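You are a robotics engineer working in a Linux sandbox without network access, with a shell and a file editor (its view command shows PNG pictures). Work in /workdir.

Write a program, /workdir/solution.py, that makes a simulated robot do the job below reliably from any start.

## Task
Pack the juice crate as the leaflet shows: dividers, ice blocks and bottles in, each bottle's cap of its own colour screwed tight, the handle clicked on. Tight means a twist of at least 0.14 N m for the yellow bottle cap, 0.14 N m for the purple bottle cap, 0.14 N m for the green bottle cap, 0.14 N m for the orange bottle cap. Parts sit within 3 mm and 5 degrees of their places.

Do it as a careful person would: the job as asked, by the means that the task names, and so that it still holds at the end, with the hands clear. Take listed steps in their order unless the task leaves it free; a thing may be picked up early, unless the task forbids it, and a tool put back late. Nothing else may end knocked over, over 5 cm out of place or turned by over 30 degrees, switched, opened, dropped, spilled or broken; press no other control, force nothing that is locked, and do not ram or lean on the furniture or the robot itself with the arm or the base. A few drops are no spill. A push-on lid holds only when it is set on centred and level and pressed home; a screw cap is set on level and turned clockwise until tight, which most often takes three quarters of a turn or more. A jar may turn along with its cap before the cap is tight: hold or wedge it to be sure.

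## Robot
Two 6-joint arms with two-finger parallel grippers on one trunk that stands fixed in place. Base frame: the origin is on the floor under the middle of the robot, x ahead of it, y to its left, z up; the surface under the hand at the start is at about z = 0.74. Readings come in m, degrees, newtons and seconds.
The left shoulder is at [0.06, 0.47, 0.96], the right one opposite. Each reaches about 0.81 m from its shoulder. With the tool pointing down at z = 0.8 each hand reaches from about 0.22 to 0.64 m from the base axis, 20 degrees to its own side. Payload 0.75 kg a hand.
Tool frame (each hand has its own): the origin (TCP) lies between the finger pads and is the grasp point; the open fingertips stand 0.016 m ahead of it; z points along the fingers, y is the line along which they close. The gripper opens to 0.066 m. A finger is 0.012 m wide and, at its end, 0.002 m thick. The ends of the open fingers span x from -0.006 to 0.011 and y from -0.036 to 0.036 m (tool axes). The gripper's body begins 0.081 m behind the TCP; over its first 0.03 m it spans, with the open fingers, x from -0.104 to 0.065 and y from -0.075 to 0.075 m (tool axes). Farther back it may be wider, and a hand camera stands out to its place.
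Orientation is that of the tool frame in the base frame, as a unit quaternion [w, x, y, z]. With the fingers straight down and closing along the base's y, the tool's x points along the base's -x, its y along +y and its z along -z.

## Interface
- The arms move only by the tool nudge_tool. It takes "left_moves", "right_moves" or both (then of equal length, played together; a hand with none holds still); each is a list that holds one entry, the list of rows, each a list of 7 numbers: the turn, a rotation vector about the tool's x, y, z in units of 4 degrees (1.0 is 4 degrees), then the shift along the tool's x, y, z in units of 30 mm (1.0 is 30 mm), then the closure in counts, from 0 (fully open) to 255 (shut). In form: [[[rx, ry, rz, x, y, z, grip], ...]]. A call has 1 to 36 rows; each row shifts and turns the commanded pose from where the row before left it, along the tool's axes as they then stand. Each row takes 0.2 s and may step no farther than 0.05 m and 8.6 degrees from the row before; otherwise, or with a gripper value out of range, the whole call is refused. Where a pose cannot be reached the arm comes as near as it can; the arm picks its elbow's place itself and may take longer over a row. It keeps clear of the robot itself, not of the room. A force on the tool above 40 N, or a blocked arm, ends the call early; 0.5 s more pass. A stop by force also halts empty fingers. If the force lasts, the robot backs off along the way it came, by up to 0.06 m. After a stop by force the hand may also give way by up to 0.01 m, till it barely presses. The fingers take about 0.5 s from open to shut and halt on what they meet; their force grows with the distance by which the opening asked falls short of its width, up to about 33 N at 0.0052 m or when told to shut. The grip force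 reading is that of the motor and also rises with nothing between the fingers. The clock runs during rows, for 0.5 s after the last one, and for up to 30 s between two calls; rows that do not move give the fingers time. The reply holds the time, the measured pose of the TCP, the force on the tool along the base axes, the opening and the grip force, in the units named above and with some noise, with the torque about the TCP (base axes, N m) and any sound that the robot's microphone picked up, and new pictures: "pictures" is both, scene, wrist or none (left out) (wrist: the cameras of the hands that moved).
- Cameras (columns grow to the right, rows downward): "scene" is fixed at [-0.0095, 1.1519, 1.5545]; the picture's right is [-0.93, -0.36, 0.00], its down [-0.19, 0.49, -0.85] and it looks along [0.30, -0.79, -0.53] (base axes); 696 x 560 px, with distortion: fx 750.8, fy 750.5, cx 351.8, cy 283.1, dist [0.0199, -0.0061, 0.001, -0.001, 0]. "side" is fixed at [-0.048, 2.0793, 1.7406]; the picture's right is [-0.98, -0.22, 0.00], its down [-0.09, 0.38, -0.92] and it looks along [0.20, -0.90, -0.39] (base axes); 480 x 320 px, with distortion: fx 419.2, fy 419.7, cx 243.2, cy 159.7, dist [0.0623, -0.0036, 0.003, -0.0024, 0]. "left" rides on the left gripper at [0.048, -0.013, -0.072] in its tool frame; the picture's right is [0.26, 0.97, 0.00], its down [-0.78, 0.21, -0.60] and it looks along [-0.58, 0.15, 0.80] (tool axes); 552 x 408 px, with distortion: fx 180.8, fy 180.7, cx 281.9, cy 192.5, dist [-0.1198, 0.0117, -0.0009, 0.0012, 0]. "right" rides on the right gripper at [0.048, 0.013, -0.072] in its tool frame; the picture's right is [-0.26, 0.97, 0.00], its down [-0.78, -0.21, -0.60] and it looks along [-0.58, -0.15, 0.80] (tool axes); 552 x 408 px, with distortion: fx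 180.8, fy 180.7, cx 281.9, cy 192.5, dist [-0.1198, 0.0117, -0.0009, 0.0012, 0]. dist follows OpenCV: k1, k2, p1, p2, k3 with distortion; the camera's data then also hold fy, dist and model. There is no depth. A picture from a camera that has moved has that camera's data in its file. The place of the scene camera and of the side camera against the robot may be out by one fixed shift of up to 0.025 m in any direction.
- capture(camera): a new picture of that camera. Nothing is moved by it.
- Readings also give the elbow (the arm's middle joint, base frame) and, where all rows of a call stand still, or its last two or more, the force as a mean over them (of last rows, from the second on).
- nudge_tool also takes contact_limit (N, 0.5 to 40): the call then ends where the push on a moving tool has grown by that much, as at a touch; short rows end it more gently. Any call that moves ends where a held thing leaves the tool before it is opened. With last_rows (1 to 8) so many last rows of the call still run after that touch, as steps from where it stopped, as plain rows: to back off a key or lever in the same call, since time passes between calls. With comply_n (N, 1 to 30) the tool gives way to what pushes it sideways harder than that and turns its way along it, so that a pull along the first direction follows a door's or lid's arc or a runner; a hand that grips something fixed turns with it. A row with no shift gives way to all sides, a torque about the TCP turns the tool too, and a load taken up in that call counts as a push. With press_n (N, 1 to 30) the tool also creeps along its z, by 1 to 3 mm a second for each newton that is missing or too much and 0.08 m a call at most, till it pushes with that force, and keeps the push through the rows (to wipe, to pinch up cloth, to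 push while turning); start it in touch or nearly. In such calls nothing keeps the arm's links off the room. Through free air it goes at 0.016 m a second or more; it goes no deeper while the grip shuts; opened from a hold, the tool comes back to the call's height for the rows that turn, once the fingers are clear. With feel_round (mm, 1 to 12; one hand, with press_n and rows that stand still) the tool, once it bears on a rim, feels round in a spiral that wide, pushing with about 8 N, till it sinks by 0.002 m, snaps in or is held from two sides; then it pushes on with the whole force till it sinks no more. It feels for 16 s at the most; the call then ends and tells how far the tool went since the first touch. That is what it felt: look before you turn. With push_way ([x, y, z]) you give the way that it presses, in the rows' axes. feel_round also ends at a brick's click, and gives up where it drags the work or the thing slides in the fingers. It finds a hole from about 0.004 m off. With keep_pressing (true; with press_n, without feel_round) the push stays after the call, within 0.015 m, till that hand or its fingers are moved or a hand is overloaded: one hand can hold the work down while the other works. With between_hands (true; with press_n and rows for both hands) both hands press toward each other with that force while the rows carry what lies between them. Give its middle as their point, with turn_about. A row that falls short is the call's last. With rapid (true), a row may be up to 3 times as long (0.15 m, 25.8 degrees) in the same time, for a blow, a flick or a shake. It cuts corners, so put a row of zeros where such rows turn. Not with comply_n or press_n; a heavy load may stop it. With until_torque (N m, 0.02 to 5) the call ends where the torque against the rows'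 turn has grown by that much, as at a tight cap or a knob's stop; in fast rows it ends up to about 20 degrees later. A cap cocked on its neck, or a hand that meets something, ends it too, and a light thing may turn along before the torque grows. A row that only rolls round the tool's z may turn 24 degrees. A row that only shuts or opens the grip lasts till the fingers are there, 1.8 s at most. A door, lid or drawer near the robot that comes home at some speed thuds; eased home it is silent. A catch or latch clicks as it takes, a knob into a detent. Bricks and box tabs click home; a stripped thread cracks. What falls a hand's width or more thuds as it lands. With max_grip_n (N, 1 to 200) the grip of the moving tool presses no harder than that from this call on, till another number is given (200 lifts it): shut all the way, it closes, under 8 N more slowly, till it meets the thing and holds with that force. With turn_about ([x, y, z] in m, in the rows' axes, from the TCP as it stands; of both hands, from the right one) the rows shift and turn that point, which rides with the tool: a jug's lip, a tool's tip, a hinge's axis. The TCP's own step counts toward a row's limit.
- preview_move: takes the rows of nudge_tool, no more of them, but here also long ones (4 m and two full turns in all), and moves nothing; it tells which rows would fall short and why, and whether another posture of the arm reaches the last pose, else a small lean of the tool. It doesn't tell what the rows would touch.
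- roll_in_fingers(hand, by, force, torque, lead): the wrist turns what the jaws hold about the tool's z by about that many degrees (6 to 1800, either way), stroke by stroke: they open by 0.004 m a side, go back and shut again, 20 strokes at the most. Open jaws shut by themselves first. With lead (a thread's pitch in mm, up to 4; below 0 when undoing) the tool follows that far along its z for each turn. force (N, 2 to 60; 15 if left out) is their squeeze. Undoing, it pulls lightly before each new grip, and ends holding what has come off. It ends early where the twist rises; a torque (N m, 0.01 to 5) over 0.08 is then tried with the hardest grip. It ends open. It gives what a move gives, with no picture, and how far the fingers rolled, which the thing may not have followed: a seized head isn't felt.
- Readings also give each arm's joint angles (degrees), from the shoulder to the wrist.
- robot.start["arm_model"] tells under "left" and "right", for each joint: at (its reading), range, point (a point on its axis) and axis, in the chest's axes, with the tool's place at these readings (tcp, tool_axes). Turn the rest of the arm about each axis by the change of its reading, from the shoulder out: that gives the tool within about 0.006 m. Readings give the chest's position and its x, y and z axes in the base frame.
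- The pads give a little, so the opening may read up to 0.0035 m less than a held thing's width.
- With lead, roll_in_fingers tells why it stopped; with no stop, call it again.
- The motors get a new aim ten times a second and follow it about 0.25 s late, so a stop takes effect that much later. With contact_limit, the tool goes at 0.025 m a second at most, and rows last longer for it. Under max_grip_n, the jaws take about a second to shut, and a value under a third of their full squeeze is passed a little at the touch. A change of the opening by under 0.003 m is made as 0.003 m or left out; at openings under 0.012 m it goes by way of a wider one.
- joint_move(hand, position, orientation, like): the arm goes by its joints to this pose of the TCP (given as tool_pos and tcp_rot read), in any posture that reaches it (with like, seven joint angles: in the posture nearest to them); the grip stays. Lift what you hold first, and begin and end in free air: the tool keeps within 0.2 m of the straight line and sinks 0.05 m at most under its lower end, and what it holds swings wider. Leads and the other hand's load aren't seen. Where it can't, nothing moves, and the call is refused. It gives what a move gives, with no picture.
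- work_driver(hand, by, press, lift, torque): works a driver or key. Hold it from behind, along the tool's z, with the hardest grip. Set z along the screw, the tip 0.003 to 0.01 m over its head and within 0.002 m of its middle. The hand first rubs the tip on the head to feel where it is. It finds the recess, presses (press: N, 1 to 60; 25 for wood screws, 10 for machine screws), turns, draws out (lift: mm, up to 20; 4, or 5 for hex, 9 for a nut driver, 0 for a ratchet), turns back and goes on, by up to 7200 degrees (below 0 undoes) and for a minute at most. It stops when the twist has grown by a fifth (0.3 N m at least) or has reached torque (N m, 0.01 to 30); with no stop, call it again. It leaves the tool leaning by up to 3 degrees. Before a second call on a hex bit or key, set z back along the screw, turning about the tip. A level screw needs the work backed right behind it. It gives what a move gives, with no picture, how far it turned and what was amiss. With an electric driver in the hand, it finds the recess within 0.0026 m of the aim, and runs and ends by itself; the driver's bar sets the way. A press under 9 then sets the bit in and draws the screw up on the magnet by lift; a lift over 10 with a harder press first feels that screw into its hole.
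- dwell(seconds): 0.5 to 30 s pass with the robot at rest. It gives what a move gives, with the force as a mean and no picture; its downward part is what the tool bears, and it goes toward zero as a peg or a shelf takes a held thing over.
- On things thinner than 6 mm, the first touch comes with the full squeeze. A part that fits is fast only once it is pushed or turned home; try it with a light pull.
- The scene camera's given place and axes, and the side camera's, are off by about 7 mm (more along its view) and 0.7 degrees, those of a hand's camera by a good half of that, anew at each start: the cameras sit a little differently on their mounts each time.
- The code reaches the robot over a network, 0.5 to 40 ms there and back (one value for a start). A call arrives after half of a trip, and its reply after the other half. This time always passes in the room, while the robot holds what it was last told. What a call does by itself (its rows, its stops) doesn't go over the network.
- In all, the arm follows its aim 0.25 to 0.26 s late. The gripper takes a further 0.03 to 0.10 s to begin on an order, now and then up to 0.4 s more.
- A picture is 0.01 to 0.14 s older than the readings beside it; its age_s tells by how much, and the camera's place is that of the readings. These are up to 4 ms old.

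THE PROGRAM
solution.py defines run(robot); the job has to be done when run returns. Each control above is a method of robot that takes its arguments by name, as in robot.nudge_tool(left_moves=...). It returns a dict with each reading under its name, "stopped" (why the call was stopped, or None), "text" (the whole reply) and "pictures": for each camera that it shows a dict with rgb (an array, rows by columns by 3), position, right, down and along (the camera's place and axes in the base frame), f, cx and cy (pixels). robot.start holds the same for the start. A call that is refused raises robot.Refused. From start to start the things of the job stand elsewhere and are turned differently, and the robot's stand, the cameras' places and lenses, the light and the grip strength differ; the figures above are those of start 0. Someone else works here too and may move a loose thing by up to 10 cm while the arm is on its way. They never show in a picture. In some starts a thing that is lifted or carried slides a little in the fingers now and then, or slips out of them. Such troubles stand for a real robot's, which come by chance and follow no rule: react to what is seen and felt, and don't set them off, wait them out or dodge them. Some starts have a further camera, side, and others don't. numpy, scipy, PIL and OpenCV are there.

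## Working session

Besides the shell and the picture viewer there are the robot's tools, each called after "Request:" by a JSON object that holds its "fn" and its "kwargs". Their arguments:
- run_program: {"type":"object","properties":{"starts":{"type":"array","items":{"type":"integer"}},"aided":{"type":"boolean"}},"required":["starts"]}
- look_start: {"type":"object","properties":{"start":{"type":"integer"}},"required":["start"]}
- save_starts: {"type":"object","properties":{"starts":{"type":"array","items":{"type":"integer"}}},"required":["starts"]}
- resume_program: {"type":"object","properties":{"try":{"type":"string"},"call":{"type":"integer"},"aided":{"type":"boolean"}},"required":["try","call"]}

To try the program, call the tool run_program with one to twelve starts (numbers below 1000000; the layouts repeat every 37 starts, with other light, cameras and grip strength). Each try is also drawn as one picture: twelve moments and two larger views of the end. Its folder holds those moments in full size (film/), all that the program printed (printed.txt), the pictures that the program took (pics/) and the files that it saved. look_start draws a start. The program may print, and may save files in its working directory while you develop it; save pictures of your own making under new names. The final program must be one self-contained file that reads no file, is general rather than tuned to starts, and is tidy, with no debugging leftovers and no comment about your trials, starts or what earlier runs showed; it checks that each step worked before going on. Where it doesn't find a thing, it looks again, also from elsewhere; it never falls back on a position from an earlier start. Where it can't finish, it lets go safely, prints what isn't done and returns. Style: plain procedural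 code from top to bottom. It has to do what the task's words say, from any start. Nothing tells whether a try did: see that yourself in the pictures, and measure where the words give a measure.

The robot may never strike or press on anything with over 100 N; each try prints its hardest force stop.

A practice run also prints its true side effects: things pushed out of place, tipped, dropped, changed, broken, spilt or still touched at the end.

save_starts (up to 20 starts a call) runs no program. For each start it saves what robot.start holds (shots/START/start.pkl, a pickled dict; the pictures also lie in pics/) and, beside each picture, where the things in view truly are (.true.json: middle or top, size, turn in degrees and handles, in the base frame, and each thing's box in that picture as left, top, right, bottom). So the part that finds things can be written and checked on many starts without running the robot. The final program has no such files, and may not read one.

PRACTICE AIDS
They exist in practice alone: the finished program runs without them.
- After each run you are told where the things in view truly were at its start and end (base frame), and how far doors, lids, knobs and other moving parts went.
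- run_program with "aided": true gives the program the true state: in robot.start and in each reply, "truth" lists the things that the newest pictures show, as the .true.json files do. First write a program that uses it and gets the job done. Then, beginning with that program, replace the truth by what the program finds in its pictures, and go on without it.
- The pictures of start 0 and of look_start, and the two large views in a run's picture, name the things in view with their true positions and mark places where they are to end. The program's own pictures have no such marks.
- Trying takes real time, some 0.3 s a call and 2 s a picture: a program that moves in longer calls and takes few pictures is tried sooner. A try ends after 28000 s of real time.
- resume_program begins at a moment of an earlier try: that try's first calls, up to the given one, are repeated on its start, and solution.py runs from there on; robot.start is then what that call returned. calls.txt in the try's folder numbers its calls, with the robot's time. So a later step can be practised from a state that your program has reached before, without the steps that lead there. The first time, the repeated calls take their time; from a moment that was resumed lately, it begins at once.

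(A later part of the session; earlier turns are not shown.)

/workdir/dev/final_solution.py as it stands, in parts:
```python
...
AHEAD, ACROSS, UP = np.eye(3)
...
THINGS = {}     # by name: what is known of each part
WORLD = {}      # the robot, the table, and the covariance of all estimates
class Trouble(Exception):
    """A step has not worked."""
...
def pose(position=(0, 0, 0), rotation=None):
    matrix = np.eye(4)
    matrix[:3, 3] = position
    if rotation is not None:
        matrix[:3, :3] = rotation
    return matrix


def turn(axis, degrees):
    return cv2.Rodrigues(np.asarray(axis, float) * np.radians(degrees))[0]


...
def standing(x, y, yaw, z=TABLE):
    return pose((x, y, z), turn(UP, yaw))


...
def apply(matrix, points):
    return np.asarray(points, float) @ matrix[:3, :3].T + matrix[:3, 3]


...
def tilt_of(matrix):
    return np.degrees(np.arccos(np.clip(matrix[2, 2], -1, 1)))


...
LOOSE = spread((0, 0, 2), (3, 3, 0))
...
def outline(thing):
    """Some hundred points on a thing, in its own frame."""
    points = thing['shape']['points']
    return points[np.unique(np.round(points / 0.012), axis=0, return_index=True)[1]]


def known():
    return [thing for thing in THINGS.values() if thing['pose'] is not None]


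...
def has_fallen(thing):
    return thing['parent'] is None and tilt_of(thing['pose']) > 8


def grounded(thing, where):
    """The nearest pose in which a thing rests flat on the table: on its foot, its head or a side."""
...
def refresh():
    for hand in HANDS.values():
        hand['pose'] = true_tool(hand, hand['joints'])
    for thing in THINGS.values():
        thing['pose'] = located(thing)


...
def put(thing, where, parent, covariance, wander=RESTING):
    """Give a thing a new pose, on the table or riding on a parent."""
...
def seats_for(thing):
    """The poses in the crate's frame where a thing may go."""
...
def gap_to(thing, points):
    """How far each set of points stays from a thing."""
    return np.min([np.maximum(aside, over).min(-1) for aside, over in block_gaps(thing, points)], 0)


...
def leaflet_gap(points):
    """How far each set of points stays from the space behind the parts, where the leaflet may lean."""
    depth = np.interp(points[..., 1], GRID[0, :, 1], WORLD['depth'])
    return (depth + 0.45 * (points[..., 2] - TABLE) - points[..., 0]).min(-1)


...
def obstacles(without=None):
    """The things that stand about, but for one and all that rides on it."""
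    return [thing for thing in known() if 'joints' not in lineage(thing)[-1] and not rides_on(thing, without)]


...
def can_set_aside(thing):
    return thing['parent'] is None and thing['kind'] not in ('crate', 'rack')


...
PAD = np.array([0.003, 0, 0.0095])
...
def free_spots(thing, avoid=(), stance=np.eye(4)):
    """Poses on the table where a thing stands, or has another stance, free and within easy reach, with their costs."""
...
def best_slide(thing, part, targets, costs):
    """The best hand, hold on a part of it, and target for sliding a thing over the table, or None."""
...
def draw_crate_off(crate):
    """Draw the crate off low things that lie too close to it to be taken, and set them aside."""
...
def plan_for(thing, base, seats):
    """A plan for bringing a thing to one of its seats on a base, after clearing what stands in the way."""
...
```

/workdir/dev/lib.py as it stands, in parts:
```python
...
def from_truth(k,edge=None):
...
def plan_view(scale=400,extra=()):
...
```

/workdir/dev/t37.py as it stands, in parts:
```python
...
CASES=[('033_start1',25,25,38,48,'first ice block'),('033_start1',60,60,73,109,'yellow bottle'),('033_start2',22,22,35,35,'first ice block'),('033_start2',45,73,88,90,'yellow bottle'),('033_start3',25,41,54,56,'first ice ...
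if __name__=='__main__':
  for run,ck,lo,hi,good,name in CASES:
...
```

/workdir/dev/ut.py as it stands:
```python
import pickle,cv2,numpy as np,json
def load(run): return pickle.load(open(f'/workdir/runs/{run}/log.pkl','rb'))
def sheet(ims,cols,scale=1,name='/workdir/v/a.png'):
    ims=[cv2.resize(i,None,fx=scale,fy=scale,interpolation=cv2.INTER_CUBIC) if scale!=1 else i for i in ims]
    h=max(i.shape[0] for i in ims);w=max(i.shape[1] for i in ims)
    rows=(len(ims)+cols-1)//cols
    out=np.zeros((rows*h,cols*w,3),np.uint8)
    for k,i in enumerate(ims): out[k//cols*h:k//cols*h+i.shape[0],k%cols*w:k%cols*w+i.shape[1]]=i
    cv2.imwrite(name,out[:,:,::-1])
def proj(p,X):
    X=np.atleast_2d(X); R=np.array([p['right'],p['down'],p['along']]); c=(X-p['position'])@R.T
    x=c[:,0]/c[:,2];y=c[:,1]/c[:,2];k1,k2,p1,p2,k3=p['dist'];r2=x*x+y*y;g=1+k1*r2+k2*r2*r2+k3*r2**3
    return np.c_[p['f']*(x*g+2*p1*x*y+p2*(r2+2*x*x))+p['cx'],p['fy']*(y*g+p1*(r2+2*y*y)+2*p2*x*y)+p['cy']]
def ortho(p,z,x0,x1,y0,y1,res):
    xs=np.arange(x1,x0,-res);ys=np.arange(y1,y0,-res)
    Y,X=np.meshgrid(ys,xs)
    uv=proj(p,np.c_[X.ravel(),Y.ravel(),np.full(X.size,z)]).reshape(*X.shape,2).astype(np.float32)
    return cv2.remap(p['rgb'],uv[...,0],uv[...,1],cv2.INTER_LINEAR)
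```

```bash
cd /workdir/dev; cat src/70_job.py src/80_run.py
```

```text
# ---------------------------------------------------------------- the job

# For each kind, in millimetres: the height over its seat at which it enters, how well it is to be lined up there, and
# how far over and beside its seat it may seem to rest. Last, after how many misses the other hand comes to watch.
FITS = dict(short=(58, 1.2, 3, 2, 3), long=(58, 1.2, 3, 2, 3), slot=(15.5, 1.2, 4, 3, 3), ice=(58, 2, 3.5, 1.5, 1),
            bottle=(58, 2, 3.5, 3.5, 1), cap=(8.6, 1.2, 3, 1.5, 3), handle=(14, 1.2, 7, 4, 0))


def crate_effort(where):
    """How awkward the work is with the crate at a pose. It is easiest close by, with a long side to the robot."""
    tools = np.array([[where @ pose((x, y, 0.155), pointing(heading, 0)) for heading in range(0, 360, 90)]
                      for x, y in CELLS.values()])
    screwing = np.min([effort(hand, tools).min(1) for hand in HANDS.values()], 0).sum()
    return (screwing + 60 * max(where[0, 3] - 0.35, 0) + (abs(where[1, 3] - 0.01) / 0.015) ** 2
            + min(abs(wrap(yaw_of(where) - 82, 180)) / 18, 1.7) ** 2)


def crate_places(xs, ys, turns):
    """Those poses for the crate that are well on the table."""
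    corners = lattice((-93, 93), (-65, 65), [0])
    places = [standing(x, y, yaw_of(THINGS['crate']['pose']) + change) for x, y, change in product(xs, ys, turns)]
    return [place for place in places if apply(place, corners)[:, 0].min() > WORLD['edge'] + 0.005]


def is_close(thing, where):
    """Whether a thing lies within a hand's room of the crate at a pose."""
    return gap_to(dict(THINGS['crate'], pose=where), apply(thing['pose'], outline(thing))) < 0.042


def draw_crate_off(crate):
    """Draw the crate off low things that lie too close to it to be taken, and set them aside."""
    hemmed = [thing for thing in obstacles(crate) if can_set_aside(thing) and not is_lost(thing)
              and top_of(thing) < TABLE + 0.06 and is_close(thing, crate['pose']) and not aside_plan(thing, ())]
    if not hemmed:
        return
    x, y = crate['pose'][:2, 3]
    places = crate_places(np.arange(0.27, max(x + 0.02, 0.47), 0.025), y + np.linspace(-0.2, 0.2, 17), (-30, 0, 30))
    targets = [place for place in places if not any(is_close(thing, place) for thing in hemmed)]
    costs = [np.dot(apart(target, crate['pose']), (30, 0.05)) for target in targets]
    note('HEMMED', [thing['name'] for thing in hemmed])
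    slide(crate, crate, targets, costs, [thing['name'] for thing in hemmed])
    for thing in hemmed:
        set_aside(thing)


def bring_crate_near(crate):
    """Draw the crate to where both hands can work on it from above."""
    if crate_effort(crate['pose']) < WORLD['effort_allowed']:
        return
    targets = crate_places(np.arange(0.29, 0.45, 0.015), np.linspace(-0.035, 0.055, 7), range(-120, 121, 15))
    costs = [5 * crate_effort(target) + apart(target, crate['pose'])[1] / 20 for target in targets]
    slide(crate, crate, targets, costs)
    WORLD['effort_allowed'] = min(crate_effort(crate['pose']), 12) + 4
    note('crate effort', crate_effort(crate['pose']), WORLD['edge'], crate['pose'][:2, 3] * 1e3, yaw_of(crate['pose']))


def bring_rack_near():
    """Draw the rack nearer, by one of its dividers, if another is out of reach."""
    rack = THINGS['rack']
    search(rack)
    dividers = [thing for thing in THINGS.values() if thing['parent'] is rack]
    shifts = np.arange(-0.105, 0.106, 0.015)
    targets = [rack['pose'] @ pose((0, shift, 0)) for shift in shifts]
    costs = 30 * np.abs(shifts) + 2 * (np.abs(shifts) > 0.001)
    for divider in dividers:
        seats = [THINGS['crate']['pose'] @ seat for seat in seats_for(divider)]
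        plans = [best_plan(divider, seats, start=target @ divider['local']) for target in targets]
        costs += [plan['cost'] if plan else np.inf for plan in plans]
    if np.isfinite(costs.min()) and abs(shifts[costs.argmin()]) > 0.001:
        way = np.sign(shifts[costs.argmin()])
        nearest = max(dividers, key=lambda divider: way * divider['local'][1, 3])
        slide(rack, nearest, targets, np.where(shifts * way > 0.001, costs, np.inf))


def return_rack(rack):
    """Push the empty rack back to its place with both fingertips."""
    for _ in range(5):
        if rack['home'] is None:
            return
        search(rack)
        shift = (inverse(rack['pose']) @ rack['home'])[1, 3]
        if abs(shift) < 0.025:
            return
        way = np.sign(shift)
        tool = pose((0, -way * 0.0623, 0.009), pointing(way * 90, 20)) @ pose((0.0015, 0, -FINGERTIP))
        start, end = (rack['pose'] @ pose((0, offset, 0)) @ tool for offset in (-way * 0.008, shift - way * 0.005))
        hand = min(HANDS.values(), key=lambda hand: np.linalg.norm(hand['shoulder'] - start[:3, 3]))
        blockers = crowding(apply(start, hand_points(OPENING))[None], obstacles(rack))[1][0]
        note('return rack', shift, [b['name'] for b in blockers])
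        if blockers:
            set_aside(blockers[0], [zone(start)])
            continue
        clear_the_way(hand)
        hand['opening'] = OPENING
        observe(hand, travel(hand, raised(start, 0.03), True))
        move(hand, within_reach(hand, line(hand['pose'], start, 0.008) + line(start, end, 0.008)), contact_limit=20)
        pushed = (inverse(rack['pose']) @ hand['pose'] @ inverse(tool))[1, 3]
        put(rack, rack['pose'] @ pose((0, way * max(way * pushed, 0), 0)), None, LOOSE * 4)
        observe(hand, move(hand, line(hand['pose'], raised(start, 0.05), 0.015), True))
    raise Trouble('the rack is not back in its place')


def plan_for(thing, base, seats):
    """A plan for bringing a thing to one of its seats on a base, after clearing what stands in the way."""
    fetched = False
    for _ in range(8):
        search(thing)
        search(base)
        if has_fallen(thing):
            set_aside(thing)
            continue
        plan = best_plan(thing, [base['pose'] @ seat for seat in seats])
        note('plan', thing['name'], plan and (plan['hand']['name'], round(plan['cost'], 1), round(180 - tilt_of(plan['hold']['tool'])), [b['name'] for b in plan['blockers']]))
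        if plan and plan['blockers']:
            set_aside(plan['blockers'][0], zones_of(thing, plan))
        elif can_set_aside(thing) and not fetched and (plan is None or plan['cost'] > 5):
            set_aside(thing)
            fetched = True
        elif plan:
            return plan['hand'], plan['hold'], inverse(base['pose']) @ plan['target']
        else:
            break
    raise Trouble('there is no way to bring the %s to its place' % thing['name'])


def misfit(thing, where):
    """How far, at most, the foot of a thing lies beside its place at a pose."""
    foot = thing['shape']['points'][thing['shape']['points'][:, 2] < 0.004]
    return np.linalg.norm((apply(thing['pose'], foot) - apply(where, foot))[:, :2], axis=1).max()


def offset(thing, base, seat):
    """How a thing lies against its seat: the turn in degrees and the shift."""
    twist = twist_of(inverse(base['pose'] @ seat) @ thing['pose'])
    return np.r_[np.degrees(twist[:3]), twist[3:]]


def line_up(hand, base, seat, height, tolerance):
    """Hold a thing at a height over its seat, till a picture shows it there."""
    thing = hand['held']
    for attempt in range(6):
        if is_lost(base):
            raise Trouble('the %s is not where it was' % base['name'])
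        target = base['pose'] @ seat
        goal = raised(tool_for(thing, target), height)
        note('line up', misfit(thing, target) * 1e3, offset(thing, base, seat) * ([1] * 3 + [1e3] * 3), thing['support'], base['support'])
        if attempt and misfit(thing, target) < tolerance * (1 + attempt / 5):
            return
        if misfit(thing, target) > 0.004:
            move(hand, line(hand['pose'], raised(goal, max(hand['pose'][2, 3] - goal[2, 3], 0)), 0.01))
        for _ in range(5):
            move(hand, line(hand['pose'], goal, 0.012))
            if misfit(thing, target) < tolerance * 0.8 and abs(goal[2, 3] - hand['pose'][2, 3]) < 0.002:
                break
        observe_held(hand)
    raise Trouble('the %s does not come into line' % thing['name'])


def lower_in(hand, base, seat):
    """Lower a thing into its seat. Where it catches, lift it and aim anew, in the end with the other hand watching."""
    thing, height = hand['held'], np.inf
    entry, tolerance, short, play = np.array(FITS['slot' if base['kind'] == 'rack' else thing['kind']][:4]) * 1e-3
    for attempt in range(9):
        outside = height > entry - 0.004
        if outside and attempt >= FITS[thing['kind']][4] and not other_hand(hand)['watching']:
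            post_watch(hand, raised(base['pose'] @ seat, entry + 0.006))
            observe_held(hand)
        if outside:
            line_up(hand, base, seat, entry + 0.006, tolerance)
        goal = tool_for(thing, base['pose'] @ seat)
        first = raised(goal, entry - 0.006 if outside else height + 0.003)
        tools = line(hand['pose'], first, 0.002) + line(first, raised(goal, -0.007), 0.005)
        reply = move(hand, tools, True, touching=True, contact_limit=6 if outside else 8 + 2 * attempt)
        loosen(lineage(base)[-1], LOOSE / 4)
        observe_held(hand, reply)
        height = offset(thing, base, seat)[5]
        note('lowered', offset(thing, base, seat) * ([1] * 3 + [1e3] * 3), force_of(hand), bool(reply['stopped']), thing['support'])
        if height < short and (attempt > 4 or np.linalg.norm(offset(thing, base, seat)[3:5]) < play):
            return
    raise Trouble('the %s does not go in' % thing['name'])


def bring_over(thing, base, seats):
    """Pick a thing up and carry it over one of its seats."""
    hand, hold, seat = plan_for(thing, base, seats)
    take(hand, thing, hold)
    target = base['pose'] @ seat
    observe(hand, travel(hand, raised(tool_for(thing, target), headroom(thing, target)), True), base)
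    if apart(target, base['pose'] @ seat)[0] > 0.02:
        raise Trouble('the %s is not where it was' % base['name'])
    return hand, seat


def hold_from_above(thing):
    """The hand that comes most easily straight down round a thing in the crate, and its hold."""
    holds = [dict(hold, tool=hold['tool'] @ pose((PAD[0], 0, 0.001))) for hold in holds_of(thing)
             if tilt_of(hold['tool']) > 179 and hold['cost'] == 0]
    tools = thing['pose'] @ np.array([hold['tool'] for hold in holds])
    crowded = hand_cost(tools, holds, 0.009, obstacles(thing))[0]
    costs = {name: effort(hand, tools) + crowded + (arm_joints(hand, tools)[:, 5] / 60) ** 2
             for name, hand in HANDS.items()}
    name = min(costs, key=lambda name: costs[name].min())
    if not np.isfinite(costs[name].min()):
        raise Trouble('the %s is out of reach' % thing['name'])
    return HANDS[name], holds[costs[name].argmin()]


def square_up(thing, part, seat):
    """Shift and turn a thing in its cell, by a part of it, till it stands square in the middle."""
    crate = THINGS['crate']
    for attempt in range(6):
        distance, angle = apart(crate['pose'] @ seat, thing['pose'])
        note('square', thing['name'], offset(thing, crate, seat) * ([1] * 3 + [1e3] * 3), thing['support'])
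        if distance < 0.0014 + 0.00025 * attempt and angle < 2.2 + 0.4 * attempt:
            return
        hand, hold = hold_from_above(part)
        reach_for(hand, part, hold)
        set_grip(hand, 0)
        goal = crate['pose'] @ seat @ inverse(thing['pose']) @ hand['pose']
        move(hand, line(hand['pose'], goal))
        settle(hand, goal, 0.001, 1)
        set_grip(hand, min(hand['width'] + 0.018, OPENING))
        put(thing, crate['pose'] @ seat, crate, IN_CELL)
        observe(hand, draw_back(hand, part), part)
    raise Trouble('the %s does not stand square' % thing['name'])


def is_on(thing, seat):
    """Whether a thing is down on a seat in the crate, but for the play that it has there."""
    crate, play = THINGS['crate'], 1 if 'slot' in thing else 2
    distance, angle = apart(crate['pose'] @ seat, thing['pose'])
    return thing['parent'] is crate and not missed(thing) and distance < 0.0025 * play and angle < 4.5 * play


def put_in(thing):
    crate = THINGS['crate']
    if thing['parent'] is THINGS['rack']:
        bring_rack_near()
    hand, seat = bring_over(thing, crate, seats_for(thing))
    lower_in(hand, crate, seat)
    move(hand, [hand['pose']])
    if 'slot' in thing:
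        let_go(hand, crate['pose'] @ seat, crate, spread((0.3, 0.5, 0.2), (0.4, 0.3, 1)), RESTING / 4)
    else:
        where = crate['pose'] @ upright(inverse(crate['pose']) @ thing['pose'], FLOOR)
        let_go(hand, where, crate, IN_CELL)
    note('PACKED', thing['name'], offset(thing, crate, seat) * ([1] * 3 + [1e3] * 3), thing['support'], thing['expected'])


def pack(thing):
    """Put a divider, an ice block or a bottle into the crate, unless it is there already."""
    if thing['parent'] is not THINGS['crate'] or not any(is_on(thing, seat) for seat in seats_for(thing)):
        put_in(thing)
    seats = [seat for seat in seats_for(thing) if is_on(thing, seat)]
    if not seats:
        raise Trouble('the %s is not in its place' % thing['name'])
    if thing['kind'] == 'ice':
        square_up(thing, thing, seats[0])
    thing['seat'] = seats[0]


# ---------------------------------------------------------------- the caps

PITCH, TWIST = 3, 0.19


def set_cap_on(cap, bottle):
    """Set a cap level on the neck of its bottle."""
    hand, seat = bring_over(cap, bottle, [standing(0, 0, yaw, CAP_SET_ON) for yaw in range(0, 360, 30)])
    lower_in(hand, bottle, seat)
    move(hand, [hand['pose']])
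    let_go(hand, bottle['pose'] @ seat, bottle, spread((2, 2, 0), (0.5, 0.5, 0.8)))
    note('SET ON', offset(cap, bottle, seat) * ([1] * 3 + [1e3] * 3), cap['support'])


def screw_tight(cap, bottle):
    """Turn a cap in short spells, as the hand strays over a long one. It is tight when it has come down its thread
    and the wrist has twice in a row felt the twist asked for."""
    stops = 0
    for _ in range(10):
        hand, hold = hold_from_above(cap)
        reach_for(hand, cap, hold)
        wrist = hand['joints'][5]
        reply = roll(hand, by=270, torque=TWIST, lead=PITCH)
        rolled = reply.get('fingers rolled', 0)
        note('rolled', rolled, reply.get('strokes'), reply['stopped'], reply.get('heard'), (hand['pose'][:3, 3] - cap['pose'][:3, 3]) * 1e3, wrist, hand['joints'][5], hand['width'])
        height = max(cap['local'][2, 3] - rolled / 360 * PITCH * 1e-3, CAP_HOME)
        put(cap, bottle['pose'] @ pose((0, 0, height)), bottle, spread((1.5, 1.5, 0), (0.3, 0.3, 2)))
        loosen(bottle, spread((0, 0, 5), (1.5, 1.5, 0)))
        for thing in known():
            if thing['kind'] in ('ice', 'bottle'):
                loosen(thing, spread((0, 0, 0.5), (0.4, 0.4, 0)))
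        rise(hand, HOVER)
        observe(hand, nudge(hand, [np.r_[UP * np.radians(wrist - hand['joints'][5]), 0, 0, 0]] + rest(1), True), cap)
        note('SCREWED', twist_of(cap['local']) * ([57.3] * 3 + [1e3] * 3), cap['support'])
        stops = 0 if 'torque' not in (reply['stopped'] or '') else stops + 1 if rolled < 50 else 1
        if stops > 1 and cap['local'][2, 3] < CAP_HOME + 0.0025:
            cap['seat'] = pose((0, 0, CAP_HOME))
            return
    raise Trouble('the %s is not tight' % cap['name'])


def close_bottle(colour):
    """A bottle turns along with its cap till it wedges in its cell. Turning it back takes next to no twist."""
    cap, bottle = THINGS[colour + ' cap'], THINGS[colour + ' bottle']
    if cap['parent'] is not bottle:
        set_cap_on(cap, bottle)
    if cap['seat'] is None:
        screw_tight(cap, bottle)
    square_up(bottle, cap, bottle['seat'])


def check_bottle(colour):
    """A bottle that wedges in its cell shifts its neighbours, so each is measured once more from close by."""
    cap, bottle = THINGS[colour + ' cap'], THINGS[colour + ' bottle']
    hand, hold = hold_from_above(cap)
    clear_the_way(hand)
    hand['opening'] = OPENING
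    reply = travel(hand, raised(cap['pose'] @ hold['tool'], HOVER), True)
    loosen(bottle, IN_CELL)
    observe(hand, reply, cap)
    if not seen(cap):
        raise Trouble('the %s cannot be made out' % cap['name'])
    square_up(bottle, cap, bottle['seat'])


# ---------------------------------------------------------------- the handle

PUSH = 29


def press_home(handle):
    """Press on the middle of the handle with shut fingertips, till it is heard to snap."""
    hand, hold = hold_from_above(handle)
    tool = pose((0, 0, 0.128), hold['tool'][:3, :3]) @ pose((-PAD[0], 0, -FINGERTIP))
    clear_the_way(hand)
    hand['opening'] = 0
    for _ in range(3):
        observe(hand, travel(hand, raised(handle['pose'] @ tool, 0.025), True))
        settle(hand, raised(handle['pose'] @ tool, 0.004), 0.002)
        nudge(hand, rest(15), press_n=PUSH)
        note('pressed', force_of(hand), WORLD['snapped'], twist_of(inverse(handle['pose'] @ tool) @ hand['pose'])[3:] * 1e3)
        loosen(handle, spread((0.5, 0.5, 0), (0, 0, 2)))
        observe(hand, rise(hand, 2 * HOVER, True))
        note('HANDLE', WORLD['snapped'], handle['local'][2, 3] * 1e3, handle['support'], hand['pose'][2, 3])
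        if WORLD['snapped']:
            return
    raise Trouble('the handle has not clicked on')


def click_on(handle):
    """Set the handle on its pegs and press it home."""
    crate = THINGS['crate']
    hand, seat = bring_over(handle, crate, seats_for(handle))
    WORLD['snapped'] = False
    lower_in(hand, crate, seat)
    move(hand, [hand['pose']])
    let_go(hand, crate['pose'] @ seat, crate, spread((0.5, 0.5, 0.2), (0.3, 0.3, 3)))
    note('SET', WORLD['snapped'], offset(handle, crate, seat) * ([1] * 3 + [1e3] * 3), handle['support'])
    if missed(handle):
        lose(handle)
        raise Trouble('the handle has not stayed on its pegs')
    press_home(handle)


# ---------------------------------------------------------------- from start to end

def back_off(hand):
    """Open fingers that hold nothing loose, and lift the hand from among the things."""
    if not hand['held'] and hand['opening'] == 0:
        set_grip(hand, min(hand['width'] + 0.009, OPENING))
    if hand['pose'][2, 3] < TABLE + 0.16:
        rise(hand, HOVER)


def put_away(hand):
    """Put what a hand holds back into the rack, or on a free spot of the table."""
    thing, rack = hand['held'], THINGS['rack']
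    clear_the_way(hand)
    if 'slot' not in thing:
        return put_down(hand, best_target(hand, *free_spots(thing)))
    search(rack)
    target = best_target(hand, [rack['pose'] @ thing['slot'] @ standing(0, 0, yaw, 0) for yaw in (0, 180)])
    seat = inverse(rack['pose']) @ target
    observe(hand, travel(hand, raised(tool_for(thing, target), headroom(thing, target)), True), rack)
    lower_in(hand, rack, seat)
    move(hand, [hand['pose']])
    let_go(hand, rack['pose'] @ seat, rack, IN_RACK, IN_RACK / 25)


def free_hands():
    for hand in HANDS.values():
        back_off(hand)
        if hand['held']:
            put_away(hand)


def persist(step, *arguments):
    """Do a step, with the crate at hand and no cap close beside it. Where it goes wrong, free the hands, look again,
    and begin it anew."""
    crate, reason, WORLD['failures'] = THINGS['crate'], None, []
    for attempt in range(9):
        try:
            if attempt:
                free_hands()
            for thing in loose_parts():
                look_for(thing)
            search(crate)
            if attempt:
                draw_crate_off(crate)
            bring_crate_near(crate)
            for cap in caps_beside(crate, crate['pose']):
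                set_aside(cap)
            return step(*arguments)
        except (Trouble, WORLD['robot'].Refused) as trouble:
            note('TROUBLE', trouble)
            reason = trouble
    raise Trouble(reason)


def withdraw():
    """Leave the hands empty and clear, each on its own side."""
    for hand in HANDS.values():
        try:
            back_off(hand)
            if hand['held']:
                put_away(hand)
            travel(hand, lookout(hand, *LOOKOUTS[-1]))
        except (Trouble, WORLD['robot'].Refused):
            if hand['held']:
                lowered = raised(hand['pose'], TABLE - hand['held']['pose'][2, 3])
                follow(hand, line(hand['pose'], lowered, 0.005), contact_limit=12)
            set_grip(hand, OPENING)
            follow(hand, line(hand['pose'], raised(hand['pose'], HOVER), 0.012))


def run(robot):
    set_up(robot)
    steps = [('put the %s in' % thing['name'], pack, thing) for thing in THINGS.values()
             if thing['kind'] in ('short', 'long', 'ice', 'bottle')]
    steps.insert(3, ('push the rack back', return_rack, THINGS['rack']))
    steps += [('screw the %s cap tight' % colour, close_bottle, colour) for colour in JUICES]
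    steps += [('set the %s bottle straight' % colour, check_bottle, colour) for colour in JUICES]
    steps.append(('click the handle on', click_on, THINGS['handle']))
    try:
        survey()
        while steps:
            note('STEP', steps[0][0]); checkpoint(str(len(WORLD['robot'].log) - 1))
            persist(*steps[0][1:])
            steps.pop(0)
    except Exception as trouble:
        note('STOP', traceback.format_exc()[-1500:])
        print('Stopped, as %s. Not done: %s.' % (trouble, ', '.join(step[0] for step in steps)))
    withdraw()
```

```bash
cd /workdir/dev; cat lib.py; cat t40.py | head -60; cat test_fall.py; cat build.sh; cat ed.py
```

```text
import glob,pickle,json,time,sys
for f in sorted(glob.glob('/workdir/dev/src/[1-8]*.py')): exec(compile(open(f).read(),f,'exec'))
from ut import sheet
np.set_printoptions(precision=2,suppress=True,linewidth=200)
def load(run):
    L=pickle.load(open(glob.glob(f'/workdir/runs/{run}*/log.pkl')[0] if '/' not in run and not os.path.exists(f'/workdir/runs/{run}/log.pkl') else f'/workdir/runs/{run}/log.pkl','rb'))
    for _,_,r,_ in L:
        for p in (r.get('pictures') or {}).values(): p['rgb']=cv2.imdecode(p['rgb'],1)
    return L
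import os
class Replay:
    replay=True;Refused=RuntimeError
    def __init__(s,L): s.L=L;s.start=L[0][2];s.i=0;s.log=[0];s.last=s.start
    def __getattr__(s,name):
        def call(**kw):
            s.i+=1
            if s.i>=len(s.L)-1: raise StopIteration
            s.log.append(0);s.last=s.L[s.i][2];return s.last
        return call
def note(*a): print(WORLD['robot'].i,*[('%.4g'%x if isinstance(x,(float,np.floating)) else x) for x in a])
def note_matches(view, matches): view['matches'] = matches
def force_of(h): return 0
COL={'lemon':'yellow','beetroot':'purple','apple':'green','carrot':'orange'}
def truth_errors(truth):
    out={}
    for t in known():
        k=t['kind'];c=[x for x in truth if 'leaflet' not in x['name'] and (dict(crate='crate',rack='rack',short='short',long='long',ice='ice',handle='handle').get(k,'#') in x['name'] or (k=='cap' and x['name']==t['name'].replace('cap','bottle cap')) or (k=='bottle' and x['name'].endswith('bottle') and COL[x['name'].split()[0]] in t['name']))]
        if not c: continue
        x=min(c,key=lambda x:np.linalg.norm(t['pose'][:2,3]-x['centre'][:2]))
        out[t['name']]=np.r_[(t['pose'][:2,3]-x['centre'][:2])*1e3,wrap(yaw_of(t['pose'])-x['yaw'],t['period']) if k!='cap' else 0]
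    return out
def draw(v,scale=2,crop=None):
    im=cv2.resize(np.clip(v['rgb'],0,255).astype(np.uint8),None,fx=scale,fy=scale,interpolation=cv2.INTER_CUBIC)
    for m in v.get('matches',[]):
        e,pts,_=edge_errors(v,m); px=project(v,pts)[0]
        for p,ee,w,c in zip(px,e,m['weight'],m['counts']):
            col=(255,0,0) if w==0 else ((0,255,255) if c==0 else (0,255,0)) if abs(ee)<0.8 else (255,0,255)
            cv2.circle(im,tuple(int(x) for x in np.round(((p+0.5)*scale-0.5)*4)),3,col,-1,cv2.LINE_AA,2)
    if crop: im=im[int(crop[1]*scale):int(crop[3]*scale),int(crop[0]*scale):int(crop[2]*scale)]
    return im
TRUTHS=pickle.load(open('/workdir/dev/truths.pkl','rb'))
_start=pickle.load(open('/workdir/shots/0/start.pkl','rb'))
def from_truth(k,edge=None):
    class R: start=_start;i=0;log=[0]
    set_up(R);ice=iter(('first ice block','second ice block'));T=TRUTHS[k]
    for x in T:
        n=x['name']
        name='crate' if n=='juice crate' else 'rack' if 'rack' in n else 'handle' if 'handle' in n else next(ice) if n=='ice block' else n.replace(' bottle','') if n.endswith('cap') else COL[n.split()[0]]+' bottle' if n.endswith('bottle') else None
        if name: put(THINGS[name],standing(*x['centre'][:2],x['yaw']),None,LOOSE)
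    if THINGS['rack']['pose'] is None:
        ld=[x for x in T if x['name']=='long divider'][0];sd=[x for x in T if x['name']=='short divider'][0]
        P=standing(*ld['centre'][:2],ld['yaw'])
        if apply(inverse(P),sd['centre'])[1]>0: P=P@standing(0,0,180,0)
        put(THINGS['rack'],P@pose((0,-0.042,0)),None,LOOSE)
    ys=[y for t in known() for y in apply(t['pose'],outline(t))[:,1]];WORLD['sides']=(min(ys+[-.4]),max(ys+[.4]))
    WORLD.update(edge=edge or min(0.3,min(t['pose'][0,3] for t in known())-0.06));[widen_depth(t) for t in known()]
    for h in HANDS.values(): h['joints']=arm_joints(h,lookout(h,*LOOKOUTS[-1]))
    refresh()
def plan_view(scale=400,extra=()):
    im=np.full((int(.65*scale),int(1.4*scale),3),255,np.uint8)
    P=lambda p:np.c_[(0.7-p[:,1])*scale,(0.8-p[:,0])*scale].astype(np.int32)
    C=dict(wood=(170,120,60),teal=(0,150,140),blue=(40,110,220),white=(200,200,200),steel=(90,90,90),green=(60,170,30),yellow=(220,200,0),purple=(140,30,130),orange=(255,120,0))
    cv2.polylines(im,[P(np.c_[WORLD['depth'],GRID[0,:,1]])],False,(200,0,0));cv2.polylines(im,[P(np.array([[WORLD['edge'],-1],[WORLD['edge'],1]]))],False,(0,0,0))
    for t in list(known())+list(extra):
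        for i,s in enumerate(t['shape']['solids']):
            cv2.polylines(im,[cv2.convexHull(P(apply(t['pose'],s['edges'][:,0])))],True,C[s['colour']])
    return im
def view_at(L,i,name=None,match=True):
    """the picture of call i, with the state after it was taken in"""
    set_up(Replay(L));st=L[i+1][3];r=L[i][2];name=name or list(r['pictures'])[0]
    for n,h in HANDS.items(): h.update(st['hands'][n]);h['width']=r[n+'_width']
    for n,t in THINGS.items(): s=st['things'][n];t.update(pose=s['pose'],local=s['pose'],parent=None,lost=False)
    v=view_of(HANDS[name],r);v['matches']=[]
    for t in known() if match else ():
        e=visible_edges(v,t,known())
        if e: v['matches'].append(find_edges(v,t,e,3))
    return v
from t37 import *
for run,ck,i,name in (('033_start2',22,35,'first ice block'),('031_start28',94,150,'first ice block'),('033_start1',60,109,'yellow bottle')):
    L=state_at(run,ck,i);t=THINGS[name];WORLD['failures']=[]
    H=holds_of(t);T=t['pose']@np.array([h['tool'] for h in H]);c,b=hand_cost(T,H,.008,obstacles(t));e=np.min([effort(h,T) for h in HANDS.values()],0)
    print(run,t['pose'][:3,3],t['pose'][2,:3],len(H))
    for k in np.argsort(np.minimum(c,50)+np.minimum(e,40))[:12]: print('   ',H[k]['width'],'tilt %.0f'%(180-tilt_of(H[k]['tool'])),'z',T[k][:3,2],'%.1f %.1f'%(c[k],e[k]),[x['name'] for x in b[k]])
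    p=aside_plan(t,());print(p and (p['cost'],p['hold']['width'],tilt_of(p['target']),[x['name'] for x in p['blockers']]))

def topple(thing):
    plan = best_plan(thing, *free_spots(thing))
    for _ in range(3):
        if not plan['blockers']: break
        set_aside(plan['blockers'][0], [zone(thing['pose']), zone(plan['target'])]); plan = best_plan(thing, *free_spots(thing))
    hand = plan['hand']; take(hand, thing, plan['hold'])
    spots, costs = free_spots(thing); rng = np.random.default_rng(int(WORLD['robot'].start['t'] + thing['pose'][0, 3] * 1e5))
    best = None
    for spot, c in zip(spots, costs):
        for k in range(12):
            a = rng.uniform(0, 6.28); axis = AHEAD * rng.choice([-1, 1]) if thing['kind'] in ('handle', 'short', 'long') else (np.cos(a), np.sin(a), 0)
            target = raised(spot @ standing(0, 0, rng.uniform(0, 360), 0) @ pose(rotation=turn(axis, 22 if thing['kind'] == 'handle' else 38)), 0.022)
            tool = tool_for(thing, target); P = apply(tool, hand_points(OPENING))[None]
            lying = apply(target, [(0, 0, .06), (0, 0, .14), (0, 0, .2)]); lying[:, 2] = TABLE + .02
            cost = c + effort(hand, tool) + crowding(P, obstacles())[0][0] + crowding(lying[None], obstacles())[0][0] + (99 if inland(lying) < .02 else 0) + 2 * rng.random()
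            if best is None or cost < best[0]: best = cost, tool
    travel(hand, best[1]); hand.update(held=None, load=0); set_grip(hand, OPENING); lose(thing)
    move(hand, line(hand['pose'], hand['pose'] @ pose((0, 0, -0.06)), 0.012)); rise(hand, 0.04); note('TOPPLED', thing['name'])

def stand_up(thing):
    search(thing); note('FALLEN', thing['name'], tilt_of(thing['pose']))
    for _ in range(3):
        if has_fallen(thing): set_aside(thing)
    note('STOOD', thing['name'], thing['support'], tilt_of(thing['pose']))

def run(robot):
    set_up(robot); survey()
    for name in ('first ice block', 'yellow bottle', 'handle'):
        WORLD['failures'] = []
        try: topple(THINGS[name])
        except Trouble as t: note('TROUBLE in topple', t); free_hands()
        checkpoint(str(len(WORLD['robot'].log) - 1))
        for attempt in range(5):
            try: free_hands(); stand_up(THINGS[name]); break
            except Trouble as t: note('TROUBLE', t)
    withdraw()
#!/bin/bash
# usage: build.sh [test file]  -> /workdir/solution.py (development build)
cd /workdir/dev; cat src/[1-8]*.py $1 src/99_dev.py > /workdir/solution.py; python -m py_compile /workdir/solution.py
def edit(f,*pairs):
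    p='/workdir/dev/src/'+f;s=open(p).read()
    for a,b in zip(pairs[::2],pairs[1::2]):
        assert s.count(a)==1,(f,a,s.count(a));s=s.replace(a,b)
    open(p,'w').write(s)
def between(f,a,b,new):
    p='/workdir/dev/src/'+f;s=open(p).read();i=s.index(a);j=s.index(b,i) if b else len(s)
    open(p,'w').write(s[:i]+new+s[j:])
```

```bash
cd /workdir/dev; grep -n "def has_fallen" -A8 src/*.py | cut -d- -f3- | head -12; grep -n "def grounded" -A22 src/25_things.py; grep -n "def outline" -A8 src/*.py | cut -c1-170; grep -n "'ice'\|ice=" src/15_shapes.py src/25_things.py src/40_survey.py | cut -c1-220; grep -n "def ice_shape\|def bottle_shape" -A9 src/15_shapes.py; grep -n "set_aside\|aside_plan" src/*.py test_*.py | cut -c1-150; nproc
```

```text
src/25_things.py:85:def has_fallen(thing):
    return thing['parent'] is None and tilt_of(thing['pose']) > 8


def grounded(thing, where):
    """The nearest pose in which a thing rests flat on the table: on its foot, its head or a side."""
    axis, points = where[:3, np.abs(where[2, :3]).argmax()], thing['shape']['points']
    pivot = pose(apply(where, (0, 0, 0) if tilt_of(where) < 45 else points.mean(0)))
    tipping = Rotation.align_vectors([UP * np.sign(axis[2])], [axis])[0].as_matrix()
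89:def grounded(thing, where):
90-    """The nearest pose in which a thing rests flat on the table: on its foot, its head or a side."""
91-    axis, points = where[:3, np.abs(where[2, :3]).argmax()], thing['shape']['points']
92-    pivot = pose(apply(where, (0, 0, 0) if tilt_of(where) < 45 else points.mean(0)))
93-    tipping = Rotation.align_vectors([UP * np.sign(axis[2])], [axis])[0].as_matrix()
94-    flat = pivot @ pose(rotation=tipping) @ inverse(pivot) @ where
95-    return raised(flat, TABLE - apply(flat, points)[:, 2].min())
96-
97-
98-def level(covariance, where):
99-    """A covariance about the axes of the table, told for a thing at a pose."""
100-    return respread(covariance, pose(rotation=where[:3, :3]))
101-
102-
103-def looseness(thing):
104-    """How a loose thing may have shifted and turned. One that has fallen may lean on something."""
105-    return level(LOOSE, thing['pose']) + has_fallen(thing) * TUMBLED / 12
106-
107-
108-def located(node):
109-    if 'joints' in node:
110-        return node['pose']
111-    base = located(node['parent']) if node['parent'] else np.eye(4)
src/25_things.py:62:def outline(thing):
src/25_things.py-63-    """Some hundred points on a thing, in its own frame."""
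src/25_things.py-64-    points = thing['shape']['points']
src/25_things.py-65-    return points[np.unique(np.round(points / 0.012), axis=0, return_index=True)[1]]
src/25_things.py-66-
src/25_things.py-67-
src/25_things.py-68-def known():
src/25_things.py-69-    return [thing for thing in THINGS.values() if thing['pose'] is not None]
src/25_things.py-70-
src/25_things.py:13:    ice=dict(period=90, mass=0.18, blocks=[(0, 0, 23.5, 23.5, 10, 97), (0, 0, 8, 8, 8, 104)]),
src/25_things.py:54:        add_part(name, 'ice', ice_solids())
src/25_things.py:465:    elif thing['kind'] == 'ice':
src/25_things.py:480:    if thing['kind'] in ('ice', 'bottle'):
src/50_plan.py:76:def can_set_aside(thing):
src/50_plan.py:97:        if can_set_aside(thing):
src/50_plan.py:310:def aside_plan(thing, avoid):
src/60_moves.py:263:def set_aside(thing, avoid=(), depth=0):
src/60_moves.py:267:        plan = aside_plan(thing, avoid)
src/60_moves.py:272:            set_aside(plan['blockers'][0], [*avoid, *zones_of(thing, plan)], depth + 1)
src/60_moves.py:295:            set_aside(blockers[0], [dict(thing, pose=step) for step in path] + [zone(step @ tool) for step in path])
src/70_job.py:34:    hemmed = [thing for thing in obstacles(crate) if can_set_aside(thing) and not is_lost(thing)
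src/70_job.py:35:              and top_of(thing) < TABLE + 0.06 and is_close(thing, crate['pose']) and not aside_plan(thing, ())]
src/70_job.py:45:        set_aside(thing)
src/70_job.py:93:            set_aside(blockers[0], [zone(start)])
src/70_job.py:112:            set_aside(thing)
src/70_job.py:117:            set_aside(plan['blockers'][0], zones_of(thing, plan))
src/70_job.py:118:        elif can_set_aside(thing) and not fetched and (plan is None or plan['cost'] > 5):
src/70_job.py:119:            set_aside(thing)
src/80_run.py:50:                set_aside(cap)
test_fall.py:6:        set_aside(plan['blockers'][0], [zone(thing['pose']), zone(plan['target'])]); plan = best_plan(thing, *free_spots(thing))
test_fall.py:24:        if has_fallen(thing): set_aside(thing)
test_flip.py:8:        try: free_hands(); set_aside(cap); return
2
```

```bash
cd /workdir/dev; cat > t41.py <<'EOF'
# offline: how often is there no plan for a toppled block or bottle?
import lib,sys,time
from lib import *
G=lib.__dict__
MOVES=[]
def _take(hand,thing,hold): hand['held']=thing; thing['_hold']=hold
def _put_down(hand,target):
    t=hand['held'];hand['held']=None;put(t,grounded(t,target),None,LOOSE);refresh()
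    MOVES.append('%s z%.0f w%.0f t%.0f%s'%(t['name'].replace(' ice block','I').replace(' bottle','B').replace(' cap','C'),apply(t['_hold']['tool'],PAD)[2]*1e3,t['_hold']['width']*1e3,180-tilt_of(t['_hold']['tool']),' LAID' if has_fallen(t) else ''))
def _slide(thing,part,targets,costs,staying=()):
    plan=best_slide(thing,part,targets,costs)
    if plan is None: raise Trouble('no slide')
    put(thing,plan['target'],None,LOOSE);refresh();MOVES.append('slide')
G.update(take=_take,put_down=_put_down,search=lambda t:None,note=lambda *a:None,slide=_slide)
def scene(seed):
    rng=np.random.default_rng(seed);k=seed%32;from_truth(k);WORLD['edge']=min(WORLD['edge'],0.205);WORLD['failures']=[]
    crate=THINGS['crate'];put(crate,standing(0.35,0.01,82+rng.uniform(-15,15)),None,LOOSE)
    for t in THINGS.values():
        if t['kind'] in('short','long'): put(t,crate['pose']@seats_for(t)[0],crate,LOOSE);t['seat']=seats_for(t)[0]
    refresh()
    for t in list(known()):
        if can_set_aside(t) and gap_to(crate,apply(t['pose'],outline(t)))<(0.06 if t['kind']=='cap' else 0.012):
            s,c=free_spots(t);put(t,s[int(np.argmin(c))],None,LOOSE);refresh()
    names=[t['name'] for t in THINGS.values() if t['kind'] in('ice','bottle')];t=THINGS[names[rng.integers(len(names))]];home=t['pose'][:2,3].copy()
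    for _ in range(3000):
        xy=home+rng.uniform(0,0.7)*(crate['pose'][:2,3]-home)+rng.normal(0,0.04,2)
        P=grounded(t,standing(*xy,rng.uniform(0,360))@pose((0,0,0.02),turn(ACROSS,90))@pose((0,0,-0.05)));body=apply(P,outline(t))
        gap=min(gap_to(o,body*(1,1,0)) for o in obstacles(t))
        if 0<gap<0.02 and body[:,0].min()>WORLD['edge']+0.005 and leaflet_gap(body)>0: break
    put(t,P,None,LOOSE);refresh();return t
def attempt(t):
    MOVES.clear();crate=THINGS['crate']
    for n in range(2):
        try:
            if n: draw_crate_off(crate)
            plan_for(t,crate,seats_for(t));return 'ok'
        except Trouble as e: r=str(e)
    return 'FAIL '+r
if __name__=='__main__':
    seeds=range(int(sys.argv[1]),int(sys.argv[2]),int(sys.argv[3])) if sys.argv[1]!='-' else map(int,sys.argv[2:])
    for seed in seeds:
        t=scene(seed);im=plan_view();xy=apply(t['pose'],(0,0,.05))[:2];t0=time.time();r=attempt(t)
        print(seed,t['name'],xy,r,MOVES,'%.0fs'%(time.time()-t0),flush=True)
        if r!='ok': cv2.imwrite('/workdir/v/f%d.png'%seed,im[:,:,::-1])
EOF
rm -f ../v/f*.png; export OMP_NUM_THREADS=1 OPENBLAS_NUM_THREADS=1; (timeout 550 python t41.py 0 100 2 > /tmp/a0.txt 2>&1 & timeout 550 python t41.py 1 100 2 > /tmp/a1.txt 2>&1; wait); cat /tmp/a0.txt /tmp/a1.txt | wc -l; grep -hv " ok " /tmp/a0.txt /tmp/a1.txt | cut -c1-220; head -5 /tmp/a0.txt
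```

```text
100
59 purple bottle [ 0.62 -0.23] FAIL there is no way to set the purple bottle aside [] 5s
79 orange bottle [ 0.51 -0.11] FAIL there is no way to set the orange bottle aside [] 5s
81 first ice block [0.33 0.18] FAIL there is no way to set the first ice block aside ['slide'] 5s
87 first ice block [0.41 0.27] FAIL there is no way to set the handle aside ['secondI z80 w47 t20'] 3s
0 yellow bottle [ 0.47 -0.11] ok ['slide', 'yellowB z75 w48 t70'] 6s
2 first ice block [0.53 0.45] ok ['handle z117 w22 t0', 'firstI z80 w47 t70'] 2s
4 orange bottle [ 0.53 -0.15] ok ['purpleB z114 w32 t0', 'orangeB z75 w48 t70'] 2s
6 yellow bottle [ 0.46 -0.13] ok ['yellowB z114 w32 t39'] 1s
8 second ice block [0.45 0.27] ok ['secondI z80 w47 t51'] 1s
```

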